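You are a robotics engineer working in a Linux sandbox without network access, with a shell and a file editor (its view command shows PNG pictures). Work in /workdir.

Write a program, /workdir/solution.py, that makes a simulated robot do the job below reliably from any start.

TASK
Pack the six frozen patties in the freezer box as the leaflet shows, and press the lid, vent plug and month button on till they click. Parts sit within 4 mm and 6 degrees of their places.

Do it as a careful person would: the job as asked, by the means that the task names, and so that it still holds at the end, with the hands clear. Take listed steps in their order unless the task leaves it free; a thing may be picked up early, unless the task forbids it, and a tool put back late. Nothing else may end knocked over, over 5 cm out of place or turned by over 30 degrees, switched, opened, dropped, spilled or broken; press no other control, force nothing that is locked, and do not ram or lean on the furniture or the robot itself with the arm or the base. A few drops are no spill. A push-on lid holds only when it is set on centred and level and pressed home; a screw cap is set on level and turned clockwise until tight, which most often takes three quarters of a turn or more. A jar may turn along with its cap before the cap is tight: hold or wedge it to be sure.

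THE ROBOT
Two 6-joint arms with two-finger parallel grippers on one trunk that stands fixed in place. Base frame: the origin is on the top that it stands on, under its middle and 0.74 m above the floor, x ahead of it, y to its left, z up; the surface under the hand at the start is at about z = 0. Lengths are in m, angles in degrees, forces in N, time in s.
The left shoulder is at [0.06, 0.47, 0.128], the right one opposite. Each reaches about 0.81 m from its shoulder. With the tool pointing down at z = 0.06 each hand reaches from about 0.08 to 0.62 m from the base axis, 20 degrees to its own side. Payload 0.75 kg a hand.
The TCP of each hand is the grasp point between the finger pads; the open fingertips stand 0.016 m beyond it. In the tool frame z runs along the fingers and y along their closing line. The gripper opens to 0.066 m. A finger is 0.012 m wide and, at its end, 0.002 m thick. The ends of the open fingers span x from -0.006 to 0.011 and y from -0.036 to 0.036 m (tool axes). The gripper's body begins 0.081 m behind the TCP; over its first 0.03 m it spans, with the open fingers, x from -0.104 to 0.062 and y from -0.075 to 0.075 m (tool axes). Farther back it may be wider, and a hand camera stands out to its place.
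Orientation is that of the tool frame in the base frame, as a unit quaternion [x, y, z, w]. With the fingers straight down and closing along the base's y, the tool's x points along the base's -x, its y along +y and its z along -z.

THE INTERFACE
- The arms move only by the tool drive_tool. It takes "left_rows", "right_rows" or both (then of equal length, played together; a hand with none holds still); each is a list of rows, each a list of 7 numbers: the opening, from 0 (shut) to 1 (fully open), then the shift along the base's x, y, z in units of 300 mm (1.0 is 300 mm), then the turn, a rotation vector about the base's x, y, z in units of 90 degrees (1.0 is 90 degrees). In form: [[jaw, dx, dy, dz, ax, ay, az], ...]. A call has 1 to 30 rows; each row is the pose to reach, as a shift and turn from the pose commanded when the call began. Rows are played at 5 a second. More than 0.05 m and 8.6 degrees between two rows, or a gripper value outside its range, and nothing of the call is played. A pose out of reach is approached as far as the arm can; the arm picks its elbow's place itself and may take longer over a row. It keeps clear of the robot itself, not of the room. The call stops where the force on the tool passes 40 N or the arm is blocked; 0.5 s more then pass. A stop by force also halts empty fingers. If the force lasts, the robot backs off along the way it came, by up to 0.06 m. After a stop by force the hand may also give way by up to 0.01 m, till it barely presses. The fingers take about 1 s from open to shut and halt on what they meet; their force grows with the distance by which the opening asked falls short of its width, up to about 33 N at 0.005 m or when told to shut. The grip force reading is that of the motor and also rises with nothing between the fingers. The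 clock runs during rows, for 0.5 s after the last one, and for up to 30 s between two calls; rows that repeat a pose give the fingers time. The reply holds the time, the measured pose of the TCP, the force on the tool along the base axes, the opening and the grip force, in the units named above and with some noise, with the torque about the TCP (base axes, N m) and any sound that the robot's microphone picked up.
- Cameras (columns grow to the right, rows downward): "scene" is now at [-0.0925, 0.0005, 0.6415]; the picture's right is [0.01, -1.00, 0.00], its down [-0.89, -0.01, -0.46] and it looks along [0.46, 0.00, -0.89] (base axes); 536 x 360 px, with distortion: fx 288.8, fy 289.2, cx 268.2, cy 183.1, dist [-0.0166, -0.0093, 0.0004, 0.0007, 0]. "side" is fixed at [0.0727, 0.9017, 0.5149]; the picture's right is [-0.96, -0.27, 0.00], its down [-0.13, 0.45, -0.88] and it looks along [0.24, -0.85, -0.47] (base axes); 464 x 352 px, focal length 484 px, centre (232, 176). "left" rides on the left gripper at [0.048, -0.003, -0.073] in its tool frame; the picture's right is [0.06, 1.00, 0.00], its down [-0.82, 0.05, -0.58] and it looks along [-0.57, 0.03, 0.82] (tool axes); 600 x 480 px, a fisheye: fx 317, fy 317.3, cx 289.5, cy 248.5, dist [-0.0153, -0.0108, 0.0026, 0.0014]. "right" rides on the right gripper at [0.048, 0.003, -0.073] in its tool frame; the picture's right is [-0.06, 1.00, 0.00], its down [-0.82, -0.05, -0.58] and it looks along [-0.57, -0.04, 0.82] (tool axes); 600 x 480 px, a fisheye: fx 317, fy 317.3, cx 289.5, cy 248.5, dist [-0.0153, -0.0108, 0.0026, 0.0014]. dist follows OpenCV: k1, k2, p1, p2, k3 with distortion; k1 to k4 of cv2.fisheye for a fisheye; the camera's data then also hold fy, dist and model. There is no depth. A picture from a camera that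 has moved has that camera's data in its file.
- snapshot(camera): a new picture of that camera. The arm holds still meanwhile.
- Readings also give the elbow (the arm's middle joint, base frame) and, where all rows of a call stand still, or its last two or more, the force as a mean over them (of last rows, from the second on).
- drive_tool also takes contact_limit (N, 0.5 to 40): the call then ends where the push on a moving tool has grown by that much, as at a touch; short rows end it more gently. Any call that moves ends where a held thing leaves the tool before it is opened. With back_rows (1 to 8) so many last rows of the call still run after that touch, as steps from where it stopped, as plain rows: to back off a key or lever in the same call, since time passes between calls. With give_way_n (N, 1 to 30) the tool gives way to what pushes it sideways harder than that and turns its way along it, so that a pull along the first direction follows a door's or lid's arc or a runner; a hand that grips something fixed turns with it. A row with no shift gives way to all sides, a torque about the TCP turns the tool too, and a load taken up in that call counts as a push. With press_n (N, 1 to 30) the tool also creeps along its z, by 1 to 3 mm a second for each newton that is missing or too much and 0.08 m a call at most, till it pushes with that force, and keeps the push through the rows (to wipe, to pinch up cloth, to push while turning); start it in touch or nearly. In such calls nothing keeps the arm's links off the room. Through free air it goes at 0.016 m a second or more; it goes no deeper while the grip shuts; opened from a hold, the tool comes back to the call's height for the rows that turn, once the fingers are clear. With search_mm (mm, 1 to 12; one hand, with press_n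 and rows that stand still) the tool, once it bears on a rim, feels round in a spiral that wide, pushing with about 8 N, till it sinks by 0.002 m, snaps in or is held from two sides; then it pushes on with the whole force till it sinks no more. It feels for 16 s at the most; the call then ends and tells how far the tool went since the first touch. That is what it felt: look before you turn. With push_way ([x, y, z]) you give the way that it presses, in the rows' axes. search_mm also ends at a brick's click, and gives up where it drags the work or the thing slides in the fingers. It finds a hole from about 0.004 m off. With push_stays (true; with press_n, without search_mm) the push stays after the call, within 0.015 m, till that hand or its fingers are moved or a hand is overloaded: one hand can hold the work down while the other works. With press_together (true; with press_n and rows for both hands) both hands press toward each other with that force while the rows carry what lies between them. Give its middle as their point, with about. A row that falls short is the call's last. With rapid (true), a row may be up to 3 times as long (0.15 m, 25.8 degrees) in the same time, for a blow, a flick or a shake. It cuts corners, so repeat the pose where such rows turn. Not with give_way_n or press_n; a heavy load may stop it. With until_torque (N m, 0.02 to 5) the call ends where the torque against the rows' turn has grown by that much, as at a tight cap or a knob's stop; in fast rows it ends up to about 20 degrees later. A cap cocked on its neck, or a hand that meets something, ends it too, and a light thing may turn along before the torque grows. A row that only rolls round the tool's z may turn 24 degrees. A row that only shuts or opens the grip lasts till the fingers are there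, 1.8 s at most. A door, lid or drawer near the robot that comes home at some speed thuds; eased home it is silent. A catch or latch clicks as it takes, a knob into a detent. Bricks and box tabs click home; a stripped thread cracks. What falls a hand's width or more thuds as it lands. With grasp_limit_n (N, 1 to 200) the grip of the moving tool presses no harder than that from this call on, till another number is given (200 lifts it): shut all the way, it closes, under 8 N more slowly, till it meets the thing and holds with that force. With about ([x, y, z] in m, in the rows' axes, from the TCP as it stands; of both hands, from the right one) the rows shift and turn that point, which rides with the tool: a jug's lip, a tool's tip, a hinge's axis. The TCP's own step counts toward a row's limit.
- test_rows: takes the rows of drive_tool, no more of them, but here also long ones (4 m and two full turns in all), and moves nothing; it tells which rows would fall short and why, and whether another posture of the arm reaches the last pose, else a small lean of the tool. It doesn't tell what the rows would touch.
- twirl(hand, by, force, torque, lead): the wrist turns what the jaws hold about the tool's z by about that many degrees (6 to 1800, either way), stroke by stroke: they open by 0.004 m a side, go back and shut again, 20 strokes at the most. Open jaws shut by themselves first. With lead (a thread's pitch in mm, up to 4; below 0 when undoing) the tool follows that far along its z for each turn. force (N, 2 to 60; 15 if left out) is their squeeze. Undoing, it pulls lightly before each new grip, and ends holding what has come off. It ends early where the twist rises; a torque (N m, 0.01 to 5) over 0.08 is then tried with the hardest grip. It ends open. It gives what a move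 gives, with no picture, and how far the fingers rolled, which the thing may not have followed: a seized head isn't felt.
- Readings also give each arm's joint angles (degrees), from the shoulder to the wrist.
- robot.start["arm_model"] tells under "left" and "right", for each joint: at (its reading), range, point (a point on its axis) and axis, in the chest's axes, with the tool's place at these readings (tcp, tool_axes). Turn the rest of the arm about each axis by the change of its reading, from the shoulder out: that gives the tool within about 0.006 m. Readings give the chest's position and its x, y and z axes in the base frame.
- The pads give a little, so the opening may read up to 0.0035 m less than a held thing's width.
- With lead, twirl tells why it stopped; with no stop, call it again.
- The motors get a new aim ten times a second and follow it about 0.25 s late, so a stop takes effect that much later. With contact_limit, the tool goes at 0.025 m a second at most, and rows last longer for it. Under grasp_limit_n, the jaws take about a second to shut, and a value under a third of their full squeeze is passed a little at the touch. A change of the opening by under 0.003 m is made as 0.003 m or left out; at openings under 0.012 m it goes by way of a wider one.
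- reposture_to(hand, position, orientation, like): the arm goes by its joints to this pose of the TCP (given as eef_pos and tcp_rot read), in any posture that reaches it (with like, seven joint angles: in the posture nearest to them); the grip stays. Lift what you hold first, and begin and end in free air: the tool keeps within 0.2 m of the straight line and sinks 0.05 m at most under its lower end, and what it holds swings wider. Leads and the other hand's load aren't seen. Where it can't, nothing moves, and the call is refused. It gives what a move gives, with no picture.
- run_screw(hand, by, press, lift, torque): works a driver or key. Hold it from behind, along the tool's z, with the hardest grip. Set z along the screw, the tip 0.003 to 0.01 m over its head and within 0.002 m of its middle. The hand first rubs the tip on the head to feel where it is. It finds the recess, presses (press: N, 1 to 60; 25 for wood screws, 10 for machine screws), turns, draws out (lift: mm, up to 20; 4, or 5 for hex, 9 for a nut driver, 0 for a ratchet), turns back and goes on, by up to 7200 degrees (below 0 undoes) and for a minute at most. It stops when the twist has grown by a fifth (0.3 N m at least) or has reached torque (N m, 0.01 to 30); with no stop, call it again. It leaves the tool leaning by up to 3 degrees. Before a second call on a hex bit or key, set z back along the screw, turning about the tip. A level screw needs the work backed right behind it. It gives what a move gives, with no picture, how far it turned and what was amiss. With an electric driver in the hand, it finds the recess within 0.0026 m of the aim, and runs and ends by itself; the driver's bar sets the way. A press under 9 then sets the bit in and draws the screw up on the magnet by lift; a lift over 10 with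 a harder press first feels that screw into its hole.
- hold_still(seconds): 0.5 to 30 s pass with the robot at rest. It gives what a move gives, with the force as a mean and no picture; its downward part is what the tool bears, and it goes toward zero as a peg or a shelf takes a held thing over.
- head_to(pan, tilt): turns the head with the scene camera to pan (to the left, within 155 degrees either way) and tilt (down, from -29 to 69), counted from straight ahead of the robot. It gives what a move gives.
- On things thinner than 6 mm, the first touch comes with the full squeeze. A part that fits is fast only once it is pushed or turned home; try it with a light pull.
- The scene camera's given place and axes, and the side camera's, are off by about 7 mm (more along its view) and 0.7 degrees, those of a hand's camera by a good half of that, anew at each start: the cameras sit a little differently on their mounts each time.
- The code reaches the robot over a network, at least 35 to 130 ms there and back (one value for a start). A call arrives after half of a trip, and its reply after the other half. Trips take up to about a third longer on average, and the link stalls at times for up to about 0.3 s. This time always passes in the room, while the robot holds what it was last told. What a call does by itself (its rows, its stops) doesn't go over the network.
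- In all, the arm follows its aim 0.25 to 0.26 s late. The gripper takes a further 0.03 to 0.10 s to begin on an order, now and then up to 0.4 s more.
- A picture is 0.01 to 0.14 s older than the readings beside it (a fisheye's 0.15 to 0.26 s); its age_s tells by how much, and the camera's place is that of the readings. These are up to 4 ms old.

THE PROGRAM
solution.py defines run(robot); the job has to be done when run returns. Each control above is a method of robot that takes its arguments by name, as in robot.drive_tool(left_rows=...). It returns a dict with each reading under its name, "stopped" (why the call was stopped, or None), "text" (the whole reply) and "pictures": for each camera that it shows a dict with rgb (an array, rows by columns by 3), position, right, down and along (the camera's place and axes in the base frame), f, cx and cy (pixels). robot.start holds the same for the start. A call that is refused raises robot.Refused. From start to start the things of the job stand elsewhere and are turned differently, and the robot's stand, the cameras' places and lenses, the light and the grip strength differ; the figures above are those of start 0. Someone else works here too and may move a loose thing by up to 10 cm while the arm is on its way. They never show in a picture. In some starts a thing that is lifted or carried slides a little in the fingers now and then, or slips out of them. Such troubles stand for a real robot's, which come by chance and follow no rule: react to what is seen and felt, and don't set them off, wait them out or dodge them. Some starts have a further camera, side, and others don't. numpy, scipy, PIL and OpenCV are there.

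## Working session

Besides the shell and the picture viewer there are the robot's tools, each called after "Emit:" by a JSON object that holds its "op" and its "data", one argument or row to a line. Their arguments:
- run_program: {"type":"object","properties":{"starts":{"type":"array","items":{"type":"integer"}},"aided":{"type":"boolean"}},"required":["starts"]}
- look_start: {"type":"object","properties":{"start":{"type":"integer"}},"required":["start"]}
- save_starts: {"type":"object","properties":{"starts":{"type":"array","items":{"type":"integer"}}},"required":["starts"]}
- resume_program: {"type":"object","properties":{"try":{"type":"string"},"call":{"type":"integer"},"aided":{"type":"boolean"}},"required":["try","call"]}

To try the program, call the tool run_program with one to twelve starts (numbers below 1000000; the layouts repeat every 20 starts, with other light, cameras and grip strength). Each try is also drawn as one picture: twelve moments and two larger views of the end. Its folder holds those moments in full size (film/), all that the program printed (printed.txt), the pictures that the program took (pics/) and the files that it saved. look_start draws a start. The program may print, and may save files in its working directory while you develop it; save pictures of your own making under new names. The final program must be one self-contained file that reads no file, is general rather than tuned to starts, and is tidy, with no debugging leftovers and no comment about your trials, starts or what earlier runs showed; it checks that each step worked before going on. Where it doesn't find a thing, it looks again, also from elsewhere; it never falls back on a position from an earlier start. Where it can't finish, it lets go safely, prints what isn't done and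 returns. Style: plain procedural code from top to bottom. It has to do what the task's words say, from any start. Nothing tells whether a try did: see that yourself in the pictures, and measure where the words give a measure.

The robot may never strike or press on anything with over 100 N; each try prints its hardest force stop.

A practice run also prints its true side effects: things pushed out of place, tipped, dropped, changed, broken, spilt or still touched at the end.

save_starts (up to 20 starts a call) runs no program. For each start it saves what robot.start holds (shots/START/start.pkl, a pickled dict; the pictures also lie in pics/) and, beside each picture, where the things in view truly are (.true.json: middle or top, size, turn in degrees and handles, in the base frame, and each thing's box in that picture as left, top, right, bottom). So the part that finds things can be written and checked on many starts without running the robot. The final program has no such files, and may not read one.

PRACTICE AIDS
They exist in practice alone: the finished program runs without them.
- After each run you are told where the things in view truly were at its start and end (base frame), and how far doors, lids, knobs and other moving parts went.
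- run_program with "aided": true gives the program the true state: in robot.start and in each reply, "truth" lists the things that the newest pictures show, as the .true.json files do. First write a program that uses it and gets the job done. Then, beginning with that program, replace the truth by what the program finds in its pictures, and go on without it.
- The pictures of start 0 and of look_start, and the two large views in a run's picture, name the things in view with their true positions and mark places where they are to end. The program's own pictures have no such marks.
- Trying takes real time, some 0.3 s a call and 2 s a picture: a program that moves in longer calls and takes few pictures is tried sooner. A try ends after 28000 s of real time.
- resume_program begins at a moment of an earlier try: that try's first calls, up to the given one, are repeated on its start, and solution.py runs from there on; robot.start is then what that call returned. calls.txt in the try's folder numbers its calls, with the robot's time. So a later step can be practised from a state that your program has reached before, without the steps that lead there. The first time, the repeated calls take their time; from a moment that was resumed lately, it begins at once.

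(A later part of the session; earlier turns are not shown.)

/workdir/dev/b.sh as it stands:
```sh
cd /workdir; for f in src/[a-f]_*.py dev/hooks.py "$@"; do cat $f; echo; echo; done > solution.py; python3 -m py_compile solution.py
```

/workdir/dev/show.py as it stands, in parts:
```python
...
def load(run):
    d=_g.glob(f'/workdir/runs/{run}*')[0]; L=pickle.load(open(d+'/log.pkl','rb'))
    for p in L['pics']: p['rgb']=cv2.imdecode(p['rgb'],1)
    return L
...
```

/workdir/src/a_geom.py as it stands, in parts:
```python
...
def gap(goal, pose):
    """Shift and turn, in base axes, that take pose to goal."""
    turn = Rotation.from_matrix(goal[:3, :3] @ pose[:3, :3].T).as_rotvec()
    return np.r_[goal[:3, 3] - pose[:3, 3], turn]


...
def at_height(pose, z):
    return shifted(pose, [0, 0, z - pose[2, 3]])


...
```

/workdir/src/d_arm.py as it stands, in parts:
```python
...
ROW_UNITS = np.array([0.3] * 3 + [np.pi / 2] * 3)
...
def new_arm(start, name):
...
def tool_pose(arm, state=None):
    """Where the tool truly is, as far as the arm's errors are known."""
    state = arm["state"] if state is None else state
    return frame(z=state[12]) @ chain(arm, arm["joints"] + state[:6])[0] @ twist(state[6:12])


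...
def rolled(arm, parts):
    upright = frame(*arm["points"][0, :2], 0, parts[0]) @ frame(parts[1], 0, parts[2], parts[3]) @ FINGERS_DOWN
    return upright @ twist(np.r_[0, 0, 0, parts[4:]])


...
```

```bash
cd /workdir && cat src/b_edges.py; cat dev/show.py dev/crop.py dev/st.py; ls runs runs/013; cat layouts.txt | head -30
```

```text
# ---------------------------------------------------------------- edge models
# An edge point is a row: place (3), the normals of the two faces that meet there (3 + 3), and its look.

WHITE, GROOVE, BLUE, SPOT, CLEAR, TOP, BLACK, GLINT, MEAT, RED, YELLOW, CHAMFER = range(12)
STEP, LINE, ANY = range(3)
# look: weights of red, green and blue; shape of the profile; judged by hue alone; an outline only;
# the contrast that counts half; scatter in pixels; roughness of the edge in metres
LOOKS = np.array([
    [0.0, 0.0, 1.0, STEP, 0, 1, 0.20, 0.5, 0],
    [-0.33, -0.33, -0.33, LINE, 0, 0, 0.03, 1.2, 0],
    [-1.0, 0.0, 1.0, STEP, 0, 1, 0.30, 0.5, 0],
    [1.0, 0.0, -1.0, STEP, 0, 0, 0.50, 0.4, 0],
    [-1.0, 0.0, 1.0, STEP, 1, 1, 0.07, 0.7, 0],
    [0.33, 0.33, 0.33, STEP, 0, 0, 0.08, 1.0, 0],
    [-0.33, -0.33, -0.33, STEP, 0, 0, 0.30, 0.5, 0],
    [-1.0, 0.0, 1.0, LINE, 1, 0, 0.025, 0.7, 0],
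    [0.0, 0.0, 0.0, ANY, 0, 1, 0.15, 0.8, 0.0007],
    [1.0, -1.0, 0.0, STEP, 0, 1, 0.20, 0.6, 0],
    [0.0, 1.0, -1.0, STEP, 0, 1, 0.20, 0.6, 0],
    [0.0, 0.0, 0.0, ANY, 0, 0, 0.09, 0.6, 0],
])


def line_edge(a, b, first, second, look, step=0.004, trim=0.003):
    a, b = np.array(a, float), np.array(b, float)
    length = norm(b - a)
    count = max(2, int((length - 2 * trim) / step + 1.41))
    share = np.linspace(trim / length, 1 - trim / length, count)[:, None]
    return np.c_[a + (b - a) * share, np.tile(np.r_[first, second, look], (count, 1))]


def square_edge(cx, cy, hx, hy, z, face, look, trim=0.003):
    sides = []
    for s in (1, -1):
        sides.append(line_edge([cx + s * hx, cy - hy, z], [cx + s * hx, cy + hy, z], face, [s, 0, 0], look, trim=trim))
        sides.append(line_edge([cx - hx, cy + s * hy, z], [cx + hx, cy + s * hy, z], face, [0, s, 0], look, trim=trim))
    return np.vstack(sides)


def upright_edges(cx, cy, hx, hy, z0, z1, look):
    return np.vstack([line_edge([cx + a * hx, cy + b * hy, z0], [cx + a * hx, cy + b * hy, z1], [a, 0, 0], [0, b, 0], look)
                      for a in (1, -1) for b in (1, -1)])


def circle_edge(cx, cy, radius, z, face, look, count=36):
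    turn = np.arange(count) * 2 * np.pi / count
    out = np.c_[np.cos(turn), np.sin(turn), np.zeros(count)]
    return np.c_[out * radius + [cx, cy, z], np.tile(face, (count, 1)), out, np.full(count, look)]


# Sizes of the parts. A rack's and a round part's origin is the middle of its underside,
# the box's the middle of its rim and the lid's the middle of its top face.
BOX_X, BOX_Y, BOX_HEIGHT, BOX_WALL, BOX_FLOOR = 0.086, 0.055, 0.073, 0.003, 0.004
RACK_X, RACK_Y, RACK_HEIGHT, RACK_PLATE = 0.0815, 0.0505, 0.022, 0.004
RING_X, RING_RADIUS = 0.0435, 0.0305
LID_X, LID_Y, LID_DEPTH, LID_HANDLE, LID_PLATE = 0.09, 0.059, 0.012, 0.017, 0.004
PEG_X = {"plug": -0.0544, "button": 0.0544}
SPOT_RADIUS = {"plug": 0.015, "button": 0.021}
RADIUS = {"patty": 0.0266, "plug": 0.012, "button": 0.018}
HEIGHT = {"patty": 0.016, "plug": 0.0145, "button": 0.0145}


def rack_model():
    edges = [square_edge(0, 0, RACK_X, RACK_Y, RACK_PLATE, UP, WHITE, 0.01),
             square_edge(0, 0, RACK_X, RACK_Y, 0, -UP, WHITE, 0.01),
             square_edge(0, 0, 0.0037, 0.0275, RACK_HEIGHT, UP, TOP, 0.002)]
    solids = [block(0, 0, 0.004, 0.028, 0, RACK_HEIGHT)]
    for a in (1, -1):
        edges.append(circle_edge(a * RING_X, 0, RING_RADIUS, RACK_PLATE + 0.0005, UP, GROOVE))
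        for b in (1, -1):
            post = (a * (RACK_X - 0.004), b * (RACK_Y - 0.004), 0.004, 0.004)
            edges += [square_edge(*post, RACK_HEIGHT, UP, WHITE, 0.002), upright_edges(*post, RACK_PLATE, RACK_HEIGHT, WHITE)]
            solids.append(block(*post, 0, RACK_HEIGHT))
    return {"edges": np.vstack(edges), "solids": solids + [block(0, 0, RACK_X, RACK_Y, 0, RACK_PLATE)]}


def lid_model():
    edges = [square_edge(0, 0, LID_X, LID_Y, 0, UP, BLUE), square_edge(0, 0, LID_X, LID_Y, -LID_DEPTH, -UP, BLUE)]
    edges += [circle_edge(PEG_X[kind], 0, SPOT_RADIUS[kind], 0, UP, SPOT, 32) for kind in PEG_X]
    return {"edges": np.vstack(edges),
            "solids": [block(0, 0, 0.007, 0.025, 0, LID_HANDLE), block(0, 0, LID_X, LID_Y, -LID_DEPTH, 0)]}


def box_model():
    edges = [square_edge(0, 0, BOX_X, BOX_Y, 0, UP, CLEAR, 0.006),
             square_edge(0, 0, BOX_X, BOX_Y, -BOX_HEIGHT, -UP, CLEAR, 0.006),
             upright_edges(0, 0, BOX_X - 0.0006, BOX_Y - 0.0006, -BOX_HEIGHT, 0, CLEAR),
             square_edge(0, 0, BOX_X - 0.0012, BOX_Y - 0.0012, 0, UP, GLINT, 0.006)]
    return {"edges": np.vstack(edges), "solids": []}


def patty_model():
    radius, top = RADIUS["patty"], HEIGHT["patty"] - 0.002
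    return {"edges": np.vstack([circle_edge(0, 0, radius, top, UP, MEAT, 60), circle_edge(0, 0, radius, 0.002, -UP, MEAT, 60)]),
            "solids": [drum(0, 0, radius, 0.002, top)]}


def cap_model(kind, look):
    """A solid, chamfered top over a skirt that lets some light through."""
    radius, top = RADIUS[kind], HEIGHT[kind]
    shoulder = circle_edge(0, 0, radius, top - 0.0018, UP, CHAMFER, 40)
    edges = [circle_edge(0, 0, radius - 0.0015, top, UP, CHAMFER, 60), shoulder[:, [0, 1, 2, 6, 7, 8, 3, 4, 5, 9]],
             circle_edge(0, 0, radius, top - 0.0018, UP, look, 60), circle_edge(0, 0, radius, 0, -UP, look, 60)]
    return {"edges": np.vstack(edges), "solids": []}


def finger_model(opening):
    near, far = [0.008, 0, 0.016], [-0.0023, 0, 0.016]
    lines = [(near, far, [0, -1, 1]), (far, [-0.0207, 0.0051, -0.035], [-1, -1, 0]),
             ([0.008, 0.0008, 0.016], [0.0136, 0.0163, -0.015], [0, 1, 1])]
    edges = []
    for side in (1, -1):
        for a, b, out in lines:
            a, b = (np.array([a, b]) + [0, opening / 2, 0]) * [1, side, 1]
            along = (b - a) / norm(b - a)
            face = np.cross(along, np.array(out) * [1, side, 1])
            out = np.cross(face, along)
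            face *= np.sign(face @ ([0.048, 0, -0.073] - a))
            edges.append(line_edge(a, b, face / norm(face), out / norm(out), BLACK, 0.0016, 0.002))
    return {"edges": np.vstack(edges), "solids": []}


MODELS = {"box": box_model(), "rack": rack_model(), "lid": lid_model(), "patty": patty_model(),
          "plug": cap_model("plug", RED), "button": cap_model("button", YELLOW)}
COVERS = {kind: [drum(0, 0, RADIUS[kind], 0, HEIGHT[kind], 0.0015)] if kind in RADIUS
          else [planes - [0, 0, 0, 0.0015] for planes in MODELS[kind]["solids"]] for kind in MODELS}
LEAST_SHARE = {"box": 0.5, "rack": 0.45, "lid": 0.6, "patty": 0.75, "plug": 0.5, "button": 0.5}


# ---------------------------------------------------------------- fitting a model to a picture


def edges_in_view(pic, pose, model, covers):
    """The model's edge points that the camera sees when the thing has this pose in the camera's frame."""
    edges = model["edges"]
    eye = inv(pose)[:3, 3]
    sight = eye - edges[:, :3]
    first, second = (sight * edges[:, 3:6]).sum(1) > 0, (sight * edges[:, 6:9]).sum(1) > 0
    outline = LOOKS[edges[:, 9].astype(int), 5] > 0
    edges, outline = edges[np.where(outline, first != second, first)], outline[np.where(outline, first != second, first)]
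    ok = np.ones(len(edges), bool)
    beside = edges[:, :3] + 0.0006 * (edges[:, 3:6] + edges[:, 6:9])
    for planes in model["solids"]:
        ok &= ~blocked(planes, eye, beside, np.where(outline, 2.0, 1.0))
    points = mapped(pose, edges[:, :3])
    return edges[ok & ~hidden(covers, points) & in_picture(pic, project(pic, points))]


def edge_geometry(pic, pose, edges):
    """Pixels, outward normals, and how the pixels move with a small twist of the thing."""
    points, tiny = edges[:, :3], 1e-5
    uv = project(pic, mapped(pose, points))
    rate = np.stack([project(pic, mapped(pose, points + tiny * axis)) - uv for axis in np.eye(3)], -1) / tiny
    along = np.einsum("nij,nj->ni", rate, np.cross(edges[:, 3:6], edges[:, 6:9]))
    normal = np.c_[-along[:, 1], along[:, 0]] / (norm(along, axis=1)[:, None] + 1e-9)
    outward = edges[:, 3:6] * LOOKS[edges[:, 9].astype(int), 5:6] + edges[:, 6:9]
    normal *= np.sign(np.einsum("ni,nij,nj->n", normal, rate, outward))[:, None]
    return uv, normal, np.concatenate([rate, np.cross(points[:, None, :], rate)], -1)


def contrast(inner, middle, outer, looks):
    """How strongly colours taken across an edge show the edge's look, in units of that look's contrast."""
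    shape, hue = looks[..., 3], looks[..., 4] > 0
    level = np.maximum(inner.mean(-1), outer.mean(-1)) + 15
    a, m, b = ((c * looks[..., :3]).sum(-1) / np.where(hue, c.mean(-1) + 15, 1.0) for c in (inner, middle, outer))
    raw = np.where(shape == STEP, a - b, np.where(shape == LINE, m - np.maximum(a, b), norm(inner - outer, axis=-1)))
    return raw, np.maximum(raw / np.where(hue, 1.0, level) / looks[..., 6], 0)


def edge_peaks(pic, uv, normal, looks, reach):
    """For each edge point the likeliest places along its normal (pixels), and their weights."""
    steps = np.arange(-reach - 3, reach + 3.01, 0.5)
    along = np.c_[-normal[:, 1], normal[:, 0]][:, None]
    spots = uv[:, None] + steps[None, :, None] * normal[:, None]
    colours = sum(sample(smooth(pic), spots + k * along) for k in (-2.4, -0.8, 0.8, 2.4)) / 4
    centre = np.arange(6, len(steps) - 6)
    half = np.where(looks[:, 3] == LINE, 6, 3)[:, None]
    rows = np.arange(len(uv))[:, None]
    raw, strength = contrast(colours[rows, centre - half], colours[:, centre], colours[rows, centre + half], looks[:, None])
    before, here, after = raw[:, :-2], raw[:, 1:-1], raw[:, 2:]
    weight = ((here >= before) & (here > after)) * (strength ** 2 / (1 + strength ** 2))[:, 1:-1]
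    place = steps[centre[1:-1]] + 0.25 * np.clip((before - after) / np.minimum(before - 2 * here + after, -1e-9), -1, 1)
    best = np.argsort(-weight, axis=1)[:, :4]
    return place[rows, best], weight[rows, best]


def search_edges(pic, pose, model, covers, span, turn):
    """The best match on a grid of level shifts (up to span) and turns (up to turn degrees)."""
    edges = edges_in_view(pic, pose, model, covers)
    edges = edges[::len(edges) // 120 + 1]
    if len(edges) < 8:
        return pose
    looks = LOOKS[edges[:, 9].astype(int)]
    grid = np.arange(-span, span + 1e-9, max(0.0015, span / 14))
    shifts = np.stack(np.meshgrid(grid, grid, [0.0]), -1).reshape(-1, 1, 3)
    best_score, best_pose = -1.0, pose
    for yaw in np.linspace(-turn, turn, 2 * int(np.ceil(turn / 2)) + 1):
        turned = pose @ frame(yaw=yaw)
        normal = edge_geometry(pic, turned, edges)[1]
        uv = project(pic, mapped(turned, edges[:, :3] + shifts))
        strength = contrast(*(sample(smooth(pic, 1.6), uv + k * normal) for k in (-4, 0, 4)), looks)[1]
        score = (strength ** 2 / (1 + strength ** 2)).mean(1)
        if score.max() > best_score:
            best_score, best_pose = score.max(), turned @ frame(*shifts[score.argmax(), 0])
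    return best_pose


def fit_edges(pic, pose, model, covers, expected, cov):
    """Draws the model from pose onto the picture's edges, under a prior round the expected pose.

    Gives the pose in the camera's frame, the share of edge points that found their edge, their
    number, and the information that the edges alone hold about the pose; None if too little shows.
    """
    prior = inv(cov)
    for reach, widths, starts in ((12, (4, 3, 3, 2, 2, 1.5, 1.2, 1.2), 48), (7, (1.5, 1.2, 1.0), 1), (7, (1.0, 1.0), 1)):
        edges = edges_in_view(pic, pose, model, covers)
        if len(edges) < 12:
            return None
        looks = LOOKS[edges[:, 9].astype(int)]
        uv, normal, rate = edge_geometry(pic, pose, edges)
        rate = np.einsum("ni,nij->nj", normal, rate)
        rough = looks[:, 8] * norm(rate[:, :3], axis=1)
        place, weight = edge_peaks(pic, uv, normal, looks, reach)
        offset = untwist(inv(expected) @ pose)
        spread = np.linalg.cholesky(inv(prior + rate.T @ rate / len(rate) / 9.0))
        tries = np.random.default_rng(0).normal(size=(starts, 6)) @ spread.T
        tries[0] = 0
        for width in widths:
            near = weight * np.exp(-0.5 * ((place - (tries @ rate.T)[:, :, None]) / np.hypot(width, rough)[:, None]) ** 2)
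            found = near.sum(2)
            aim = (near * place).sum(2) / (found + 1e-9)
            trust = found / (found + 0.3) / (looks[:, 7] ** 2 + rough ** 2 + (0.4 * width) ** 2) / 5
            info = (rate.T * trust[:, None]) @ rate
            tries = np.linalg.solve(info + prior, ((trust * aim) @ rate - prior @ offset)[..., None])[..., 0]
        away = tries + offset
        best = np.argmax(np.minimum(found, 1).sum(1) - 0.5 * ((away @ prior) * away).sum(1))
        pose = pose @ twist(tries[best])
    return {"pose": pose, "share": np.mean(found[best] > 0.3), "count": len(edges), "info": info[best],
            "edges": edges, "found": found[best]}


import sys; sys.path.insert(0,'/workdir/dev')
from u import *
import glob as _g
np.set_printoptions(suppress=True,linewidth=170)
for f in sorted(_g.glob('/workdir/src/[a-e]*.py')): exec(open(f).read())
def load(run):
    d=_g.glob(f'/workdir/runs/{run}*')[0]; L=pickle.load(open(d+'/log.pkl','rb'))
    for p in L['pics']: p['rgb']=cv2.imdecode(p['rgb'],1)
    return L
def overlay(p,fits,s=1.5,g=.7,tag=''):
    im=cv2.resize(gam(p['rgb'],g),None,fx=s,fy=s,interpolation=cv2.INTER_CUBIC)
    for r in fits:
      if r:
        for u,w in zip(project(p,mapped(r['pose'],r['edges'][:,:3])),r['found']): cv2.circle(im,tuple(np.round(u*s+(s-1)/2).astype(int)),1,(0,255,0) if w>.3 else (255,0,255),-1)
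    cv2.putText(im,tag,(4,22),0,.7,(255,255,0),2)
    return im
if __name__=='__main__':
    L=load(sys.argv[1]); ids=[int(x) for x in sys.argv[2].split(',')]; s=float(sys.argv[3]) if len(sys.argv)>3 else 1
    n=int(sys.argv[4]) if len(sys.argv)>4 else (2 if len(ids)<=4 else 3)
    tile([overlay(L['pics'][i],[f['fit'] for f in L['fits'] if f['pic']==i and len(sys.argv)<6],s,tag=str(i)) for i in ids],n)
from show import *
# crop.py RUN ids halfsize scale cols [x]: crops round the first fit of each picture
L=load(sys.argv[1]); ids=[int(x) for x in sys.argv[2].split(',')]; h=int(sys.argv[3]); s=float(sys.argv[4]); ims=[]
for i in ids:
    p=L['pics'][i]; fs=[f['fit'] for f in L['fits'] if f['pic']==i and f['fit']]
    c=project(p,fs[0]['pose'][:3,3]) if fs else np.array([300,240]); 
    if len(sys.argv)>6 and 'c' in sys.argv[6]: c=np.array([300,240])
    im=overlay(p,[] if len(sys.argv)>6 and 'x' in sys.argv[6] else fs,s,.8); x,y=np.clip(c,h,[600-h,480-h]).astype(int)
    im=im[int((y-h)*s):int((y+h)*s),int((x-h)*s):int((x+h)*s)].copy(); cv2.putText(im,str(i),(4,22),0,.7,(255,255,0),2); ims.append(im)
tile(ims,int(sys.argv[5]))
from show import *
for run in sys.argv[1:]:
    L=load(run)
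    for h,a in L['arms'].items():
        print(run,h,'joints',np.round(np.degrees(a['state'][:6]),1),'tool',np.round(a['state'][6:9]*1e3,1),np.round(np.degrees(a['state'][9:12]),1),'z',round(a['state'][12]*1e3,1),'mount-stated',np.round(untwist(inv(a['stated mount'])@a['mount'])*([1e3]*3+[57.3]*3),1), 'sd',np.round(np.degrees(np.sqrt(np.diag(a['cov'])[:6])),2))
runs:
002_start0
003_start0
004_start0
004_start20
005_start0
006_start0
007_start0
008_start0
009_start0
009_start7
011_start0
012_start101
012_start102
012_start103
012_start105
012_start107
012_start119
013_start102
013_start103
013_start104
013_start105
013_start106
013_start108
013_start109
013_start110
013_start113
013_start117
013_start118
013_start119
--- 0
   freezer box [0.317, -0.007, 0.037] [0.172, 0.11, 0.073] 12.0 [0.0, 0.073] []
   patty rack [0.345, 0.358, 0.015] [0.163, 0.101, 0.022] -90.0 [0.004, 0.026] []
   frozen patty [0.282, 0.219, 0.012] [0.054, 0.053, 0.016] -90.0 [0.004, 0.02] []
   frozen patty [0.382, 0.219, 0.012] [0.054, 0.053, 0.016] 40.0 [0.004, 0.02] []
   patty rack [0.482, 0.358, 0.015] [0.163, 0.101, 0.022] -90.0 [0.004, 0.026] []
   frozen patty [0.482, 0.219, 0.012] [0.054, 0.053, 0.016] -20.0 [0.004, 0.02] []
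   frozen patty [0.282, -0.219, 0.012] [0.054, 0.053, 0.016] 110.0 [0.004, 0.02] []
   patty rack [0.341, -0.358, 0.015] [0.163, 0.101, 0.022] -90.0 [0.004, 0.026] []
   frozen patty [0.382, -0.219, 0.012] [0.054, 0.053, 0.016] 50.0 [0.004, 0.02] []
   frozen patty [0.482, -0.219, 0.012] [0.054, 0.053, 0.016] -180.0 [0.004, 0.02] []
   freezer box lid [0.48, -0.351, 0.019] [0.18, 0.118, 0.029] -90.0 [0.004, 0.033] []
   vent plug [0.152, 0.235, 0.007] [0.024, 0.024, 0.014] -84.0 [0.0, 0.015] []
   month button [0.037, -0.278, 0.007] [0.036, 0.036, 0.014] 132.0 [0.0, 0.015] []
   red tray [0.382, -0.315, 0.006] [0.27, 0.33, 0.012] -90.0 [0.0, 0.012] []
   black tray [0.382, 0.315, 0.006] [0.27, 0.33, 0.012] -90.0 [0.0, 0.012] []
   freezer box leaflet [0.643, 0.0, 0.133] [0.42, 0.193, 0.265] -90.0 [0.0, 0.265] []
--- 1
   freezer box [0.335, 0.017, 0.037] [0.172, 0.11, 0.073] 137.0 [0.0, 0.073] []
   patty rack [0.295, 0.408, 0.015] [0.163, 0.101, 0.022] -90.0 [0.004, 0.026] []
   frozen patty [0.232, 0.269, 0.012] [0.054, 0.053, 0.016] -90.0 [0.004, 0.02] []
   frozen patty [0.332, 0.269, 0.012] [0.054, 0.053, 0.016] 40.0 [0.004, 0.02] []
   patty rack [0.432, 0.408, 0.015] [0.163, 0.101, 0.022] -90.0 [0.004, 0.026] []
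   frozen patty [0.432, 0.269, 0.012] [0.054, 0.053, 0.016] -20.0 [0.004, 0.02] []
   frozen patty [0.232, -0.169, 0.012] [0.054, 0.053, 0.016] 110.0 [0.004, 0.02] []
   patty rack [0.291, -0.308, 0.015] [0.163, 0.101, 0.022] -90.0 [0.004, 0.026] []
   frozen patty [0.332, -0.169, 0.012] [0.054, 0.053, 0.016] 50.0 [0.004, 0.02] []
   frozen patty [0.432, -0.169, 0.012] [0.054, 0.053, 0.016] -180.0 [0.004, 0.02] []
   freezer box lid [0.43, -0.301, 0.019] [0.18, 0.118, 0.029] -90.0 [0.004, 0.033] []
   vent plug [0.072, 0.282, 0.007] [0.024, 0.024, 0.014] -40.0 [0.0, 0.015] []ls: cannot access 'runs/013': No such file or directory
```

```bash
cd /workdir && grep -n -A28 "===== pack .*plug" runs/013_start106/printed.txt | head -70; tail -30 runs/013_start106/calls.txt | cut -c1-200
```

```text
215:===== pack [997.2, 558] ('plug', [0.193, 0.477])
216-  [92] lid 1.00 n180 at [216.7   3.   77.2] 0.6 moved [-7.6  2.8 -0.3  0.4] true [0.216, 0.002] z0.065 y-1.0 t0
217-  [93] plug 0.73 n137 at [197.4 471.    2.3] -0.0 moved [ 4.9 -6.5  0.3 -0. ] true [0.196, 0.473] z0.004 y135.0 t0
218-  [94] plug 0.64 n137 at [196.5 472.2   2.8] -0.0 moved [-0.9  1.2  0.6 -0. ] true [0.196, 0.473] z0.004 y135.0 t0
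219-   > lower z 0.0233 miss [ -3.    0.6 -52.6  -0.   -0.3  -0. ] F [ 4.9 -0.3  2.8] 0.0526
220-TROUBLE something is in the fingers' way at the plug
221-===== survey [1051.7, 583] 
222-  [95] scene
223-  [96] lid 1.00 n180 at [217.5   3.6  77.2] 0.5 moved [-10.    3.6   0.3   0.5] true [0.216, 0.002] z0.065 y-1.0 t0
224-   > survey leaflet [0.513 0.064] plug[200 480] button[ 113 -233] 
225:===== pack [1066.4, 589] ('plug', [0.2, 0.48])
226-  [97] plug 0.74 n136 at [196.3 471.6   2.9] -0.0 moved [-3.7 -8.4  0.9 -0. ] true [0.196, 0.473] z0.004 y135.0 t0
227-  [98] plug 0.72 n136 at [196.3 472.4   3.1] 0.0 moved [-0.   0.7  0.2  0. ] true [0.196, 0.473] z0.004 y135.0 t0
228-   > lower z 0.0236 miss [ -2.1  -0.5 -11.9   0.    0.3   0. ] F [ 1.4 -0.6  5.5] 0.0119
229-TROUBLE something is in the fingers' way at the plug
230-===== survey [1094.3, 602] 
231-  [99] scene
232-  [100] lid 1.00 n180 at [217.2   3.2  77.2] 0.2 moved [-10.3   3.2   0.2   0.2] true [0.216, 0.002] z0.065 y-1.0 t0
233-   > survey leaflet [0.512 0.063] plug[198 477] button[ 113 -235] 
234:===== pack [1106.5, 608] ('plug', [0.198, 0.477])
235-  [101] plug 0.74 n137 at [197.  471.7   2.6] -0.0 moved [-0.5 -5.8  0.6 -0. ] true [0.196, 0.473] z0.004 y135.0 t0
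236-  [102] plug 0.72 n136 at [196.5 472.3   2.7] 0.0 moved [-0.5  0.6  0.1  0. ] true [0.196, 0.473] z0.004 y135.0 t0
237-   > lower z 0.0232 miss [ -0.5   0.3 -13.    0.   -0.1   0.1] F [-0.8  0.1  2. ] 0.013
238-TROUBLE something is in the fingers' way at the plug
239-===== survey [1133.8, 621] 
240-  [103] scene
241-  [104] lid 1.00 n181 at [217.6   3.2  77.2] 0.2 moved [-9.9  3.2  0.3  0.2] true [0.216, 0.002] z0.065 y-1.0 t0
242-   > survey leaflet [0.513 0.061] plug[200 480] button[ 113 -235] 
243:===== pack [1146.1, 627] ('plug', [0.2, 0.48])
244-  [105] plug 0.75 n136 at [196.8 472.1   2.6] 0.0 moved [-3.2 -7.9  0.6  0. ] true [0.196, 0.473] z0.004 y135.0 t0
245-  [106] plug 0.60 n136 at [196.8 472.2   2.7] -0.0 moved [-0.   0.1  0.1 -0. ] true [0.196, 0.473] z0.004 y135.0 t0
246-   > lower z 0.0232 miss [ -2.8   0.7 -54.6   0.    0.    0.2] F [3.  0.3 3.9] 0.0546
247-TROUBLE something is in the fingers' way at the plug
248-GAVE UP
249-END [1190.0, 648]
619 1129.2 s drive_tool
620 1131.2 s drive_tool
621 1133.8 s drive_tool
622 1136.2 s drive_tool
623 1137.2 s head_to
624 1137.3 s snapshot
625 1141.3 s drive_tool
626 1146.1 s drive_tool
627 1146.2 s snapshot
628 1152.8 s drive_tool
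629 1156.2 s drive_tool
630 1156.3 s snapshot
631 1160.0 s drive_tool
632 1164.8 s drive_tool
633 1168.4 s drive_tool
634 1170.0 s drive_tool
635 1170.1 s snapshot
636 1171.2 s drive_tool
637 1172.2 s drive_tool
638 1173.2 s drive_tool
639 1174.1 s drive_tool
640 1175.2 s drive_tool
641 1176.2 s drive_tool
642 1177.2 s drive_tool
643 1178.4 s drive_tool
644 1179.4 s drive_tool
645 1181.2 s drive_tool
646 1183.0 s drive_tool
647 1184.9 s drive_tool
648 1190.0 s drive_tool
```

```bash
cd /workdir && cat > dev/dr.py <<'E'
from show import *
# dr.py RUN call0 call1
L=load(sys.argv[1]); a,b=int(sys.argv[2]),int(sys.argv[3])
for d in L['drive']:
    if a<=d['call']<=b:
        print(d['call'],d['h'][0],d['by'][-3:-1],'n',d['n'],'xyz',np.round(d['T'][:3,3]*1e3,1),'j',np.round(np.degrees(d['j1']),1),'goal-j',np.round(np.degrees(d['jg']-d['j1']),2) if d['jg'] is not None else None,'cmd-j',np.round(np.degrees(d['cmd']-d['j1']),2),'F',np.round(d['F'][:3]))
E
python3 - <<'E'
import pickle,numpy as np,glob
s=pickle.load(open(glob.glob('/workdir/shots/*/start.pkl')[0],'rb'))
print(s['arm_model']['left'])
E
```

```text
{'at': [49.02, -2.57, 0.0, 76.88, -0.06, 106.48, 48.83], 'range': [[-175.0, 175.0], [-104.0, 70.0], [0.0, 0.0], [2.0, 178.0], [-175.0, 175.0], [-105.0, 126.0], [-175.0, 175.0]], 'point': [[0.06, 0.47, -0.048], [0.06, 0.47, 0.0], [0.06, 0.47, 0.0], [0.0902, 0.4353, 0.3024], [0.2164, 0.2899, 0.3565], [0.2796, 0.2172, 0.3836], [0.2787, 0.2184, 0.2788]], 'axis': [[0.0, 0.0, -1.0], [0.755, 0.6557, 0.0], [0.0, 0.0, 0.0], [0.755, 0.6557, 0.0], [-0.6313, 0.7268, -0.2705], [0.7548, 0.656, 0.001], [0.0082, -0.0111, 0.9999]], 'slides': [False, False, False, False, False, False, False], 'tcp': [0.278, 0.2194, 0.1838], 'tool_axes': [[-1.0, 0.0022, 0.0075], [0.0023, 0.9999, 0.0111],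 [-0.0074, 0.0111, -0.9999]]}
```

```bash
cd /workdir && python3 dev/dr.py 013_start106 572 602 | cut -c1-230
```

```text
572 l ['move', 'drive'] n 7 xyz [198.9 468.9  81. ] j [  1.3 -35.7 150.2  -0.7  67.8 -78. ] goal-j [ -0.23   4.33   5.91  -0.01 -11.11  -0.19] cmd-j [ -0.39   5.14   6.28  -0.13 -11.25  -0.34] F [-0.  1.  5.]
573 l ['move', 'drive'] n 7 xyz [198.8 468.9  80.9] j [  1.3 -35.6 150.2  -0.7  67.8 -78. ] goal-j [ -0.23   4.27   5.9   -0.01 -11.13  -0.18] cmd-j [ -0.39   5.08   6.27  -0.14 -11.26  -0.33] F [-1.  2.  4.]
574 l ['move', 'drive'] n 7 xyz [198.5 468.8  80.8] j [  1.3 -35.7 150.2  -0.7  67.8 -78. ] goal-j [ -0.25   4.3    5.88  -0.03 -11.16  -0.19] cmd-j [ -0.41   5.12   6.25  -0.15 -11.3   -0.34] F [0. 0. 5.]
575 l ['move', 'drive'] n 7 xyz [198.3 468.8  80.6] j [  1.3 -35.7 150.3  -0.7  67.8 -78. ] goal-j [ -0.25   4.32   5.82  -0.03 -11.14  -0.19] cmd-j [ -0.41   5.14   6.19  -0.15 -11.28  -0.34] F [-0.  0.  4.]
576 l ['move', 'drive'] n 7 xyz [199.6 468.7  79.2] j [  1.3 -35.3 150.4  -0.7  67.2 -78. ] goal-j [ -0.26   3.93   5.73  -0.04 -10.52  -0.19] cmd-j [ -0.42   4.74   6.1   -0.16 -10.65  -0.34] F [1. 1. 5.]
577 l ['move', 'drive'] n 7 xyz [200.6 468.7  77.3] j [  1.3 -35.  150.6  -0.7  66.4 -78. ] goal-j [-0.24  3.69  5.46 -0.04 -9.74 -0.19] cmd-j [-0.4   4.51  5.84 -0.16 -9.88 -0.34] F [2. 1. 4.]
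578 l ['move', 'drive'] n 7 xyz [200.4 468.7  77.2] j [  1.3 -35.1 150.7  -0.7  66.4 -78. ] goal-j [-0.24  3.72  5.42 -0.04 -9.74 -0.19] cmd-j [-0.4   4.54  5.79 -0.16 -9.87 -0.34] F [2. 0. 4.]
579 l ['move', 'drive'] n 5 xyz [200.1 468.8  76.1] j [  1.3 -35.4 151.   -0.7  66.  -78. ] goal-j [-0.22 -0.02  1.7  -0.01 -1.91 -0.22] cmd-j [-0.38 -0.84  2.07 -0.16 -2.05 -0.37] F [ 6. -1.  2.]
580 l ['move', 'drive'] n 5 xyz [199.9 468.8  75.9] j [  1.3 -35.3 151.1  -0.7  66.  -78. ] goal-j [-0.24  0.07  1.8  -0.   -2.16 -0.23] cmd-j [-0.4   0.06  2.17 -0.14 -2.3  -0.38] F [ 5. -0.  3.]
581 l ['move', 'drive'] n 5 xyz [200.  469.   87.2] j [  1.4 -37.5 149.8  -0.8  68.4 -78. ] goal-j [-0.07  1.22  0.06  0.1  -0.33 -0.04] cmd-j [-0.43  0.4  -0.31 -0.01 -0.19 -0.38] F [ 1. -0. -7.]
582 l ['move', 'drive'] n 6 xyz [199.7 468.7 100.8] j [  1.2 -38.4 147.5  -0.6  72.2 -77.9] goal-j [ 0.13  0.39 -0.23 -0.14  0.23 -0.15] cmd-j [-0.17 -0.43 -0.6  -0.03  0.37 -0.44] F [ 1. -0. -6.]
583 l ['move', 'drive'] n 6 xyz [200.4 468.6 140.2] j [  1.2 -40.2 140.6  -0.6  81.6 -78.9] goal-j [ 0.11 -0.34  0.21 -0.13 -0.14  0.79] cmd-j [ 0.27 -1.16 -0.16 -0.24 -0.    0.64] F [ 1. -0. -7.]
584 l ['move', 'drive'] n 21 xyz [291.2 470.6 205.1] j [ -0.4 -22.2 116.6   0.1  88.    0.5] goal-j [ 0.26 -1.19 -0.02 -0.09 -0.07 -0.1 ] cmd-j [ 0.1  -0.37 -0.39 -0.06  0.07  0.05] F [-7.  0. -5.]
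587 l ['move', 'drive'] n 13 xyz [304.2 297.8 176.9] j [ 35.1  -8.9 109.9  -0.1  81.   -9. ] goal-j [ 0.04 -0.15 -0.17 -0.07  0.15 -0.16] cmd-j [ 0.2   0.67 -0.54 -0.18  0.01 -0.31] F [-6.  4. -2.]
588 l ['move', 'drive'] n 19 xyz [228.2  -2.4 147.4] j [ 70.4  31.6  59.9   0.1  90.2 -19.1] goal-j [ 0.19 -0.36 -0.28 -0.25  0.21  0.26] cmd-j [ 0.35  0.46 -0.65 -0.34  0.35  0.11] F [-5. 16. -4.]
590 l ['move', 'drive'] n 21 xyz [273.7 328.7 153.1] j [ 33.5 -17.2 122.5  -0.2  74.9 -11.1] goal-j [-0.45  1.53  0.53  0.26 -0.73 -0.52] cmd-j [-0.61  0.71  0.9  -0.   -0.59 -0.37] F [ 7. -6.  2.]
591 l ['move', 'drive'] n 13 xyz [202.3 477.  142.2] j [ -3.5 -40.6 140.4   0.2  80.9  -3.1] goal-j [-0.86  0.71  0.08 -0.22 -0.27 -0.75] cmd-j [-1.02 -0.11  0.46 -0.11 -0.13 -0.6 ] F [6. 0. 3.]
593 l ['move', 'drive'] n 6 xyz [198.4 472.5 139.1] j [ -1.2 -41.  141.1  -0.2  81.1 -10.6] goal-j [ 0.42  0.21 -0.27  0.11  0.16  0.37] cmd-j [ 0.58 -0.61  0.1   0.    0.3   0.22] F [6. 0. 2.]
594 l ['move', 'drive'] n 7 xyz [197.9 471.3  62.2] j [ -1.1 -33.  152.7   0.1  62.8 -10.7] goal-j [ 0.31 -0.94  0.23 -0.17 -0.45  0.32] cmd-j [ 0.47 -0.12  0.6  -0.06 -0.59  0.47] F [ 0. -1.  5.]
596 l ['move', 'drive'] n 5 xyz [199.  472.2  43.8] j [ -1.3 -30.6 155.5   0.1  56.6 -10.9] goal-j [ 0.2  -0.1   0.11 -0.06 -0.18  0.27] cmd-j [ 0.06  0.71  0.48 -0.17 -0.31  0.57] F [1. 0. 5.]
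597 l ['move', 'drive'] n 5 xyz [198.3 472.2  37.8] j [ -1.3 -29.6 156.3   0.1  54.8 -10.9] goal-j [ 0.2   0.1   0.1  -0.04 -0.44  0.25] cmd-j [ 0.36  0.92  0.47 -0.17 -0.58  0.4 ] F [5. 0. 2.]
598 l ['move', 'drive'] n 5 xyz [198.1 472.2  37.6] j [ -1.3 -29.6 156.4   0.1  54.8 -10.9] goal-j [ 0.2   1.42  0.81 -0.03 -2.48  0.22] cmd-j [ 0.36  2.24  1.18 -0.17 -2.62  0.37] F [4. 1. 2.]
599 l ['move', 'drive'] n 5 xyz [201.1 472.3  35.5] j [ -1.3 -28.9 156.5   0.1  53.5 -10.9] goal-j [ 0.2   0.78  0.73 -0.01 -1.18  0.22] cmd-j [ 0.36  1.6   1.1  -0.15 -1.32  0.37] F [ 1. -1.  6.]
600 l ['move', 'drive'] n 5 xyz [204.3 472.3  46.9] j [ -1.2 -31.4 155.2   0.1  55.9 -10.8] goal-j [-0.08  0.9   0.26  0.03  0.07 -0.08] cmd-j [ 0.27  0.07 -0.11 -0.11  0.21  0.24] F [ 0. -0. -7.]
601 l ['move', 'drive'] n 6 xyz [201.3 473.6  60.1] j [ -1.8 -33.3 153.3   0.1  60.9 -11.2] goal-j [ 0.54 -0.04 -0.07 -0.03  0.2   0.38] cmd-j [ 0.38 -0.86 -0.44 -0.14  0.34  0.45] F [ 0. -2. -7.]
602 l ['move', 'drive'] n 9 xyz [200.1 471.3 140. ] j [ -1.  -41.2 141.1   0.1  80.7 -10.8] goal-j [-0.3   0.54 -0.26 -0.07  0.08  0.15] cmd-j [-0.14 -0.28 -0.64 -0.18  0.22  0.3 ] F [ 1.  1. -7.]
```

```bash
cd /workdir && python3 - <<'E'
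import re,numpy as np
lay=None
for l in open('layouts.txt'):
    if l.startswith('---'): lay=int(l.split()[1]); continue
    m=re.match(r'\s*(.*?) \[(.*?)\]',l)
    n=m.group(1); p=np.array(eval('['+m.group(2)+']'))
    if 'tray' in n or 'leaflet' in n: continue
    rl=np.hypot(p[0]-.06,p[1]-.47); rr=np.hypot(p[0]-.06,p[1]+.47); r=min(rl,rr)
    b=np.degrees(np.arctan2(p[1]-(.47 if rl<rr else -.47),p[0]-.06))
    if r<0.19 or r>0.53 or np.hypot(*p[:2])<0.16: print(lay,n,p,'r %.3f bearing %.0f pole %.3f'%(r,b,np.hypot(*p[:2])))
E
cat > dev/probe_reach.py <<'E'
def run(robot):
    arm=new_arm(robot.start,'left')
    here=tool_pose(arm)
    def test(parts):
        goal=rolled(arm,np.array(parts,float))
        rows=[[1.0]+(gap(T,here)/ROW_UNITS).tolist() for T in (at_height(goal,0.14),goal)]
        return robot.test_rows(left_rows=rows)
    r=test([0,0.137,0.023,-78,0,0,0]); print(r.keys()); print(r['text'])
    r=test([0,0.137,0.023,0,0,0,0]); print(r['text'])
    r=test([0,0.2,0.023,0,0,0,0]); print(r['text'])
    r=test([0,0.137,0.023,0,0,0.2,0]); print(r['text'])
    r=test([0,0.137,0.023,0,0,-0.2,0]); print(r['text'])
    r=test([-40,0.6,0.023,0,0,0,0]); print(r['text'])
E
bash dev/b.sh dev/probe_reach.py
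```

```text
1 vent plug [0.072 0.282 0.007] r 0.188 bearing -86 pole 0.291
2 vent plug [0.134 0.306 0.007] r 0.180 bearing -66 pole 0.334
3 frozen patty [ 0.433 -0.072  0.012] r 0.545 bearing 47 pole 0.439
3 vent plug [0.204 0.421 0.011] r 0.152 bearing -19 pole 0.468
4 frozen patty [ 0.482 -0.119  0.012] r 0.549 bearing 40 pole 0.496
4 vent plug [0.163 0.328 0.007] r 0.175 bearing -54 pole 0.366
5 frozen patty [ 0.482 -0.069  0.012] r 0.582 bearing 44 pole 0.487
5 vent plug [0.163 0.552 0.007] r 0.132 bearing 39 pole 0.576
5 month button [ 0.106 -0.093  0.007] r 0.380 bearing 83 pole 0.141
6 vent plug [0.196 0.473 0.011] r 0.136 bearing 1 pole 0.512
7 freezer box [ 0.39  -0.014  0.037] r 0.563 bearing 54 pole 0.390
8 vent plug [0.115 0.298 0.007] r 0.181 bearing -72 pole 0.319
9 frozen patty [ 0.432 -0.069  0.012] r 0.547 bearing 47 pole 0.437
9 vent plug [0.2   0.461 0.011] r 0.140 bearing -4 pole 0.503
9 month button [ 0.09  -0.063  0.007] r 0.408 bearing 86 pole 0.110
10 vent plug [0.213 0.447 0.011] r 0.155 bearing -9 pole 0.495
11 frozen patty [ 0.485 -0.124  0.012] r 0.548 bearing 39 pole 0.501
11 vent plug [0.118 0.325 0.007] r 0.156 bearing -68 pole 0.346
13 frozen patty [ 0.482 -0.119  0.012] r 0.549 bearing 40 pole 0.496
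13 vent plug [0.139 0.363 0.007] r 0.133 bearing -54 pole 0.389
14 vent plug [0.15  0.365 0.007] r 0.138 bearing -49 pole 0.395
14 month button [ 0.174 -0.365  0.007] r 0.155 bearing 43 pole 0.404
15 freezer box [0.409 0.06  0.037] r 0.538 bearing -50 pole 0.413
15 frozen patty [ 0.482 -0.119  0.012] r 0.549 bearing 40 pole 0.496
15 vent plug [0.175 0.375 0.007] r 0.149 bearing -40 pole 0.414
16 freezer box [0.367 0.034 0.037] r 0.533 bearing -55 pole 0.369
17 frozen patty [ 0.482 -0.119  0.012] r 0.549 bearing 40 pole 0.496
17 vent plug [0.204 0.545 0.007] r 0.162 bearing 28 pole 0.582
18 vent plug [0.015 0.327 0.007] r 0.150 bearing -107 pole 0.327
19 frozen patty [ 0.482 -0.119  0.012] r 0.549 bearing 40 pole 0.496
19 vent plug [0.178 0.48  0.007] r 0.118 bearing 5 pole 0.512
```

Emit:
{"op": "run_program", "data": {
  "starts": [106]
}}

```text
start 106: the program ran to its end; ended at 1 s after 6 calls; force stops 0; side effects: none; picture: runs/014_start106/film.png
truly, at the start (base frame, m): freezer box middle [0.179, 0.097, 0.037], turned -179.0 degrees; patty rack middle [0.295, 0.408, 0.015], turned -90.0 degrees; frozen patty middle [0.232, 0.269, 0.012], turned -90.0 degrees; frozen patty middle [0.332, 0.269, 0.012], turned 40.0 degrees; patty rack middle [0.432, 0.408, 0.015], turned -90.0 degrees; frozen patty middle [0.432, 0.269, 0.012], turned -20.0 degrees; frozen patty middle [0.232, -0.169, 0.012], turned 110.0 degrees; patty rack middle [0.291, -0.308, 0.015], turned -90.0 degrees; frozen patty middle [0.332, -0.169, 0.012], turned 50.0 degrees; frozen patty middle [0.432, -0.169, 0.012], turned -180.0 degrees; freezer box lid middle [0.43, -0.301, 0.019], turned -90.0 degrees; vent plug middle [0.196, 0.473, 0.011], turned 135.0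 degrees; month button middle [0.111, -0.232, 0.007], turned 1.0 degrees; red tray middle [0.332, -0.265, 0.006], turned -90.0 degrees; freezer box leaflet middle [0.593, 0.05, 0.133], turned -90.0 degrees; black tray middle [0.332, 0.365, 0.006], turned -90.0 degrees
truly, at the end (base frame, m): freezer box middle [0.179, 0.097, 0.037], turned -179.0 degrees; patty rack middle [0.295, 0.408, 0.015], turned -90.0 degrees; frozen patty middle [0.232, 0.269, 0.012], turned -90.0 degrees; frozen patty middle [0.332, 0.269, 0.012], turned 40.0 degrees; patty rack middle [0.432, 0.408, 0.015], turned -90.0 degrees; frozen patty middle [0.432, 0.269, 0.012], turned -20.0 degrees; frozen patty middle [0.232, -0.169, 0.012], turned 110.0 degrees; patty rack middle [0.291, -0.308, 0.015], turned -90.0 degrees; frozen patty middle [0.332, -0.169, 0.012], turned 50.0 degrees; frozen patty middle [0.432, -0.169, 0.012], turned -180.0 degrees; freezer box lid middle [0.43, -0.301, 0.019], turned -90.0 degrees; vent plug middle [0.196, 0.473, 0.011], turned 135.0 degrees; month button middle [0.111, -0.232, 0.007], turned 1.0 degrees; red tray middle [0.332, -0.265, 0.006], turned -90.0 degrees; freezer box leaflet middle [0.593, 0.05, 0.133], turned -90.0 degrees; black tray middle [0.332, 0.365, 0.006], turned -90.0 degrees
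dict_keys(['stopped', 'text', 'left hand would fall short', 'pictures'])
left hand would fall short: row 2 (row 2: the arm would meet the robot's body; short by 0.073 m and 0.0 degrees; no clear posture reaches the last pose from here)
left hand would fall short: row 2 (row 2: the arm would meet the robot's body; short by 0.009 m and 0.0 degrees; no clear posture reaches the last pose from here; it does with the tool turned by [-15.0, 0.0, 0.0] degrees about the base axes)
every row is in reach
every row is in reach
left hand would fall short: row 2 (row 2: the arm would meet the robot's body; short by 0.023 m and 0.0 degrees; no clear posture reaches the last pose from here; it does with the tool turned by [0.0, 15.0, 0.0] degrees about the base axes)
left hand would fall short: row 1, 2 (row 1: the arm is stretched; short by 0.057 m and 11.0 degrees; another posture of the arm reaches the last pose)
```

```bash
cd /workdir && cat > dev/probe_reach.py <<'E'
import re
def run(robot):
    arm=new_arm(robot.start,'left')
    here=tool_pose(arm)
    def test(parts):
        goal=rolled(arm,np.array(parts,float))
        rows=[[0.6]+(gap(T,here)/ROW_UNITS).tolist() for T in (at_height(goal,0.14),goal)]
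        r=robot.test_rows(left_rows=rows); t=r['text']
        if 'every row' in t: return '  . '
        m=re.search(r'short by ([0-9.]+)',t)
        return '%3.0f%s'%(1e3*float(m.group(1)),'b' if 'body' in t else 's' if 'stretched' in t else '?')
    print(repr(robot.test_rows(left_rows=[[1,0,0,0,0,0,0]])))
    print(repr(robot.test_rows(left_rows=[[1,3,0,0,0,0,0]])))
    for b in (0,-60):
      for w,lean in ((0,0),(20,0),(45,0),(90,0),(135,0),(160,0),(0,10),(0,20),(0,30),(30,20),(160,-10),(160,-20)):
        print('bearing',b,'wrist %4d lean %3d'%(w,lean),' '.join(test([b,r,0.016,w,0,np.radians(lean),0]) for r in (0.09,.1,.11,.12,.13,.14,.15,.16,.18,.2)))
    for z in (0.02,0.06,0.1,0.14,0.18):
      for w,lean in ((0,0),(0,-10),(0,-20)):
        print('z',z,'wrist %4d lean %3d'%(w,lean),' '.join(test([-45,r,z,w,0,np.radians(lean),0]) for r in (.55,.57,.58,.59,.6,.61,.63,.66)))
E
bash dev/b.sh dev/probe_reach.py
```

```text
(no output)
```

Emit:
{"op": "run_program", "data": {
  "starts": [106],
  "aided": true
}}

```text
start 106: the program ran to its end; ended at 31 s after 362 calls; force stops 0; side effects: none; picture: runs/015_start106/film.png
truly, at the start (base frame, m): freezer box middle [0.179, 0.097, 0.037], turned -179.0 degrees; patty rack middle [0.295, 0.408, 0.015], turned -90.0 degrees; frozen patty middle [0.232, 0.269, 0.012], turned -90.0 degrees; frozen patty middle [0.332, 0.269, 0.012], turned 40.0 degrees; patty rack middle [0.432, 0.408, 0.015], turned -90.0 degrees; frozen patty middle [0.432, 0.269, 0.012], turned -20.0 degrees; frozen patty middle [0.232, -0.169, 0.012], turned 110.0 degrees; patty rack middle [0.291, -0.308, 0.015], turned -90.0 degrees; frozen patty middle [0.332, -0.169, 0.012], turned 50.0 degrees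; frozen patty middle [0.432, -0.169, 0.012], turned -180.0 degrees; freezer box lid middle [0.43, -0.301, 0.019], turned -90.0 degrees; vent plug middle [0.196, 0.473, 0.011], turned 135.0 degrees; month button middle [0.111, -0.232, 0.007], turned 1.0 degrees; red tray middle [0.332, -0.265, 0.006], turned -90.0 degrees; freezer box leaflet middle [0.593, 0.05, 0.133], turned -90.0 degrees; black tray middle [0.332, 0.365, 0.006], turned -90.0 degrees
truly, at the end (base frame, m): freezer box middle [0.179, 0.097, 0.037], turned -179.0 degrees; patty rack middle [0.295, 0.408, 0.015], turned -90.0 degrees; frozen patty middle [0.232, 0.269, 0.012], turned -90.0 degrees; frozen patty middle [0.332, 0.269, 0.012], turned 40.0 degrees; patty rack middle [0.432, 0.408, 0.015], turned -90.0 degrees; frozen patty middle [0.432, 0.269, 0.012], turned -20.0 degrees; frozen patty middle [0.232, -0.169, 0.012], turned 110.0 degrees; patty rack middle [0.291, -0.308, 0.015], turned -90.0 degrees; frozen patty middle [0.332, -0.169, 0.012], turned 50.0 degrees; frozen patty middle [0.432, -0.169, 0.012], turned -180.0 degrees; freezer box lid middle [0.43, -0.301, 0.019], turned -90.0 degrees; vent plug middle [0.196, 0.473, 0.011], turned 135.0 degrees; month button middle [0.111, -0.232, 0.007], turned 1.0 degrees; red tray middle [0.332, -0.265, 0.006], turned -90.0 degrees; freezer box leaflet middle [0.593, 0.05, 0.133], turned -90.0 degrees; black tray middle [0.332, 0.365, 0.006], turned -90.0 degrees
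76b  56b  34b   9b   .    .    . 
bearing 0 wrist    0 lean  10  81b  81b  80b  79b   .    .    .    .    .    . 
bearing 0 wrist    0 lean  20  81b  81b  81b  78b   .    .    .    .    .    . 
bearing 0 wrist    0 lean  30  80b  80b  80b  76b   .    .    .    .    .    . 
bearing 0 wrist   30 lean  20  87b  81b  81b  81b  80b  76b   .    .    .    . 
bearing 0 wrist  160 lean -10  79b  78b  78b  76b  55b  12b   .    .    .    . 
bearing 0 wrist  160 lean -20  80b  79b  79b  78b  46b   .    .    .    .    . 
bearing -60 wrist    0 lean   0  82b  82b  78b  78b  24b   .    .    .    .    . 
bearing -60 wrist   20 lean   0  82b  78b  78b  79b  79b  50b  21b   .    .    . 
bearing -60 wrist   45 lean   0 102b  84b  78b  79b  79b  79b  64b  42b   .    . 
bearing -60 wrist   90 lean   0 110b  97b  84b  84b  79b  79b  69b  50b   .    . 
bearing -60 wrist  135 lean   0  99b  84b  84b  84b  66b  48b  31b   .    .    . 
bearing -60 wrist  160 lean   0  82b  82b  80b  59b  40b  17b   .    .    .    . 
bearing -60 wrist    0 lean  10  82b  82b  78b  77b   .    .    .    .    .    . 
bearing -60 wrist    0 lean  20  82b  82b  78b  76b   .    .    .    .    .    . 
bearing -60 wrist    0 lean  30  82b  82b  78b  76b   .    .    .    .    .    . 
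bearing -60 wrist   30 lean  20  91b  78b  78b  79b  79b  75b   .    .    .    . 
bearing -60 wrist  160 lean -10  83b  83b  80b  56b  23b   .    .    .    .    . 
bearing -60 wrist  160 lean -20  84b  84b  80b  48b   .    .    .    .    .    . 
z 0.02 wrist    0 lean   0   .    6s  24s  40s  56s  69s  94s 130s
z 0.02 wrist    0 lean -10   .    .    .    .    .   16s  55s 101s
z 0.02 wrist    0 lean -20   .    .    .    .    .    .    .   48s
z 0.06 wrist    0 lean   0   .    6s  24s  40s  56s  69s  94s 130s
z 0.06 wrist    0 lean -10   .    .    .    .    .   16s  55s 101s
z 0.06 wrist    0 lean -20   .    .    .    .    .    .    .   48s
z 0.1 wrist    0 lean   0   .    6s  24s  40s  56s  69s  94s 130s
z 0.1 wrist    0 lean -10   .    .    .    .    .   16s  55s 101s
z 0.1 wrist    0 lean -20   .    .    .    .    .    .    .   48s
z 0.14 wrist    0 lean   0   .    6s  24s  40s  56s  69s  94s 130s
z 0.14 wrist    0 lean -10   .    .    .    .    .   16s  55s 101s
z 0.14 wrist    0 lean -20   .    .    .    .    .    .    .   48s
z 0.18 wrist    0 lean   0   .    6s  24s  40s  56s  69s  94s 130s
z 0.18 wrist    0 lean -10   .    .    .    7s  31s  16s  55s 101s
z 0.18 wrist    0 lean -20   .    .    .    .    .    .   13s  48s
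```

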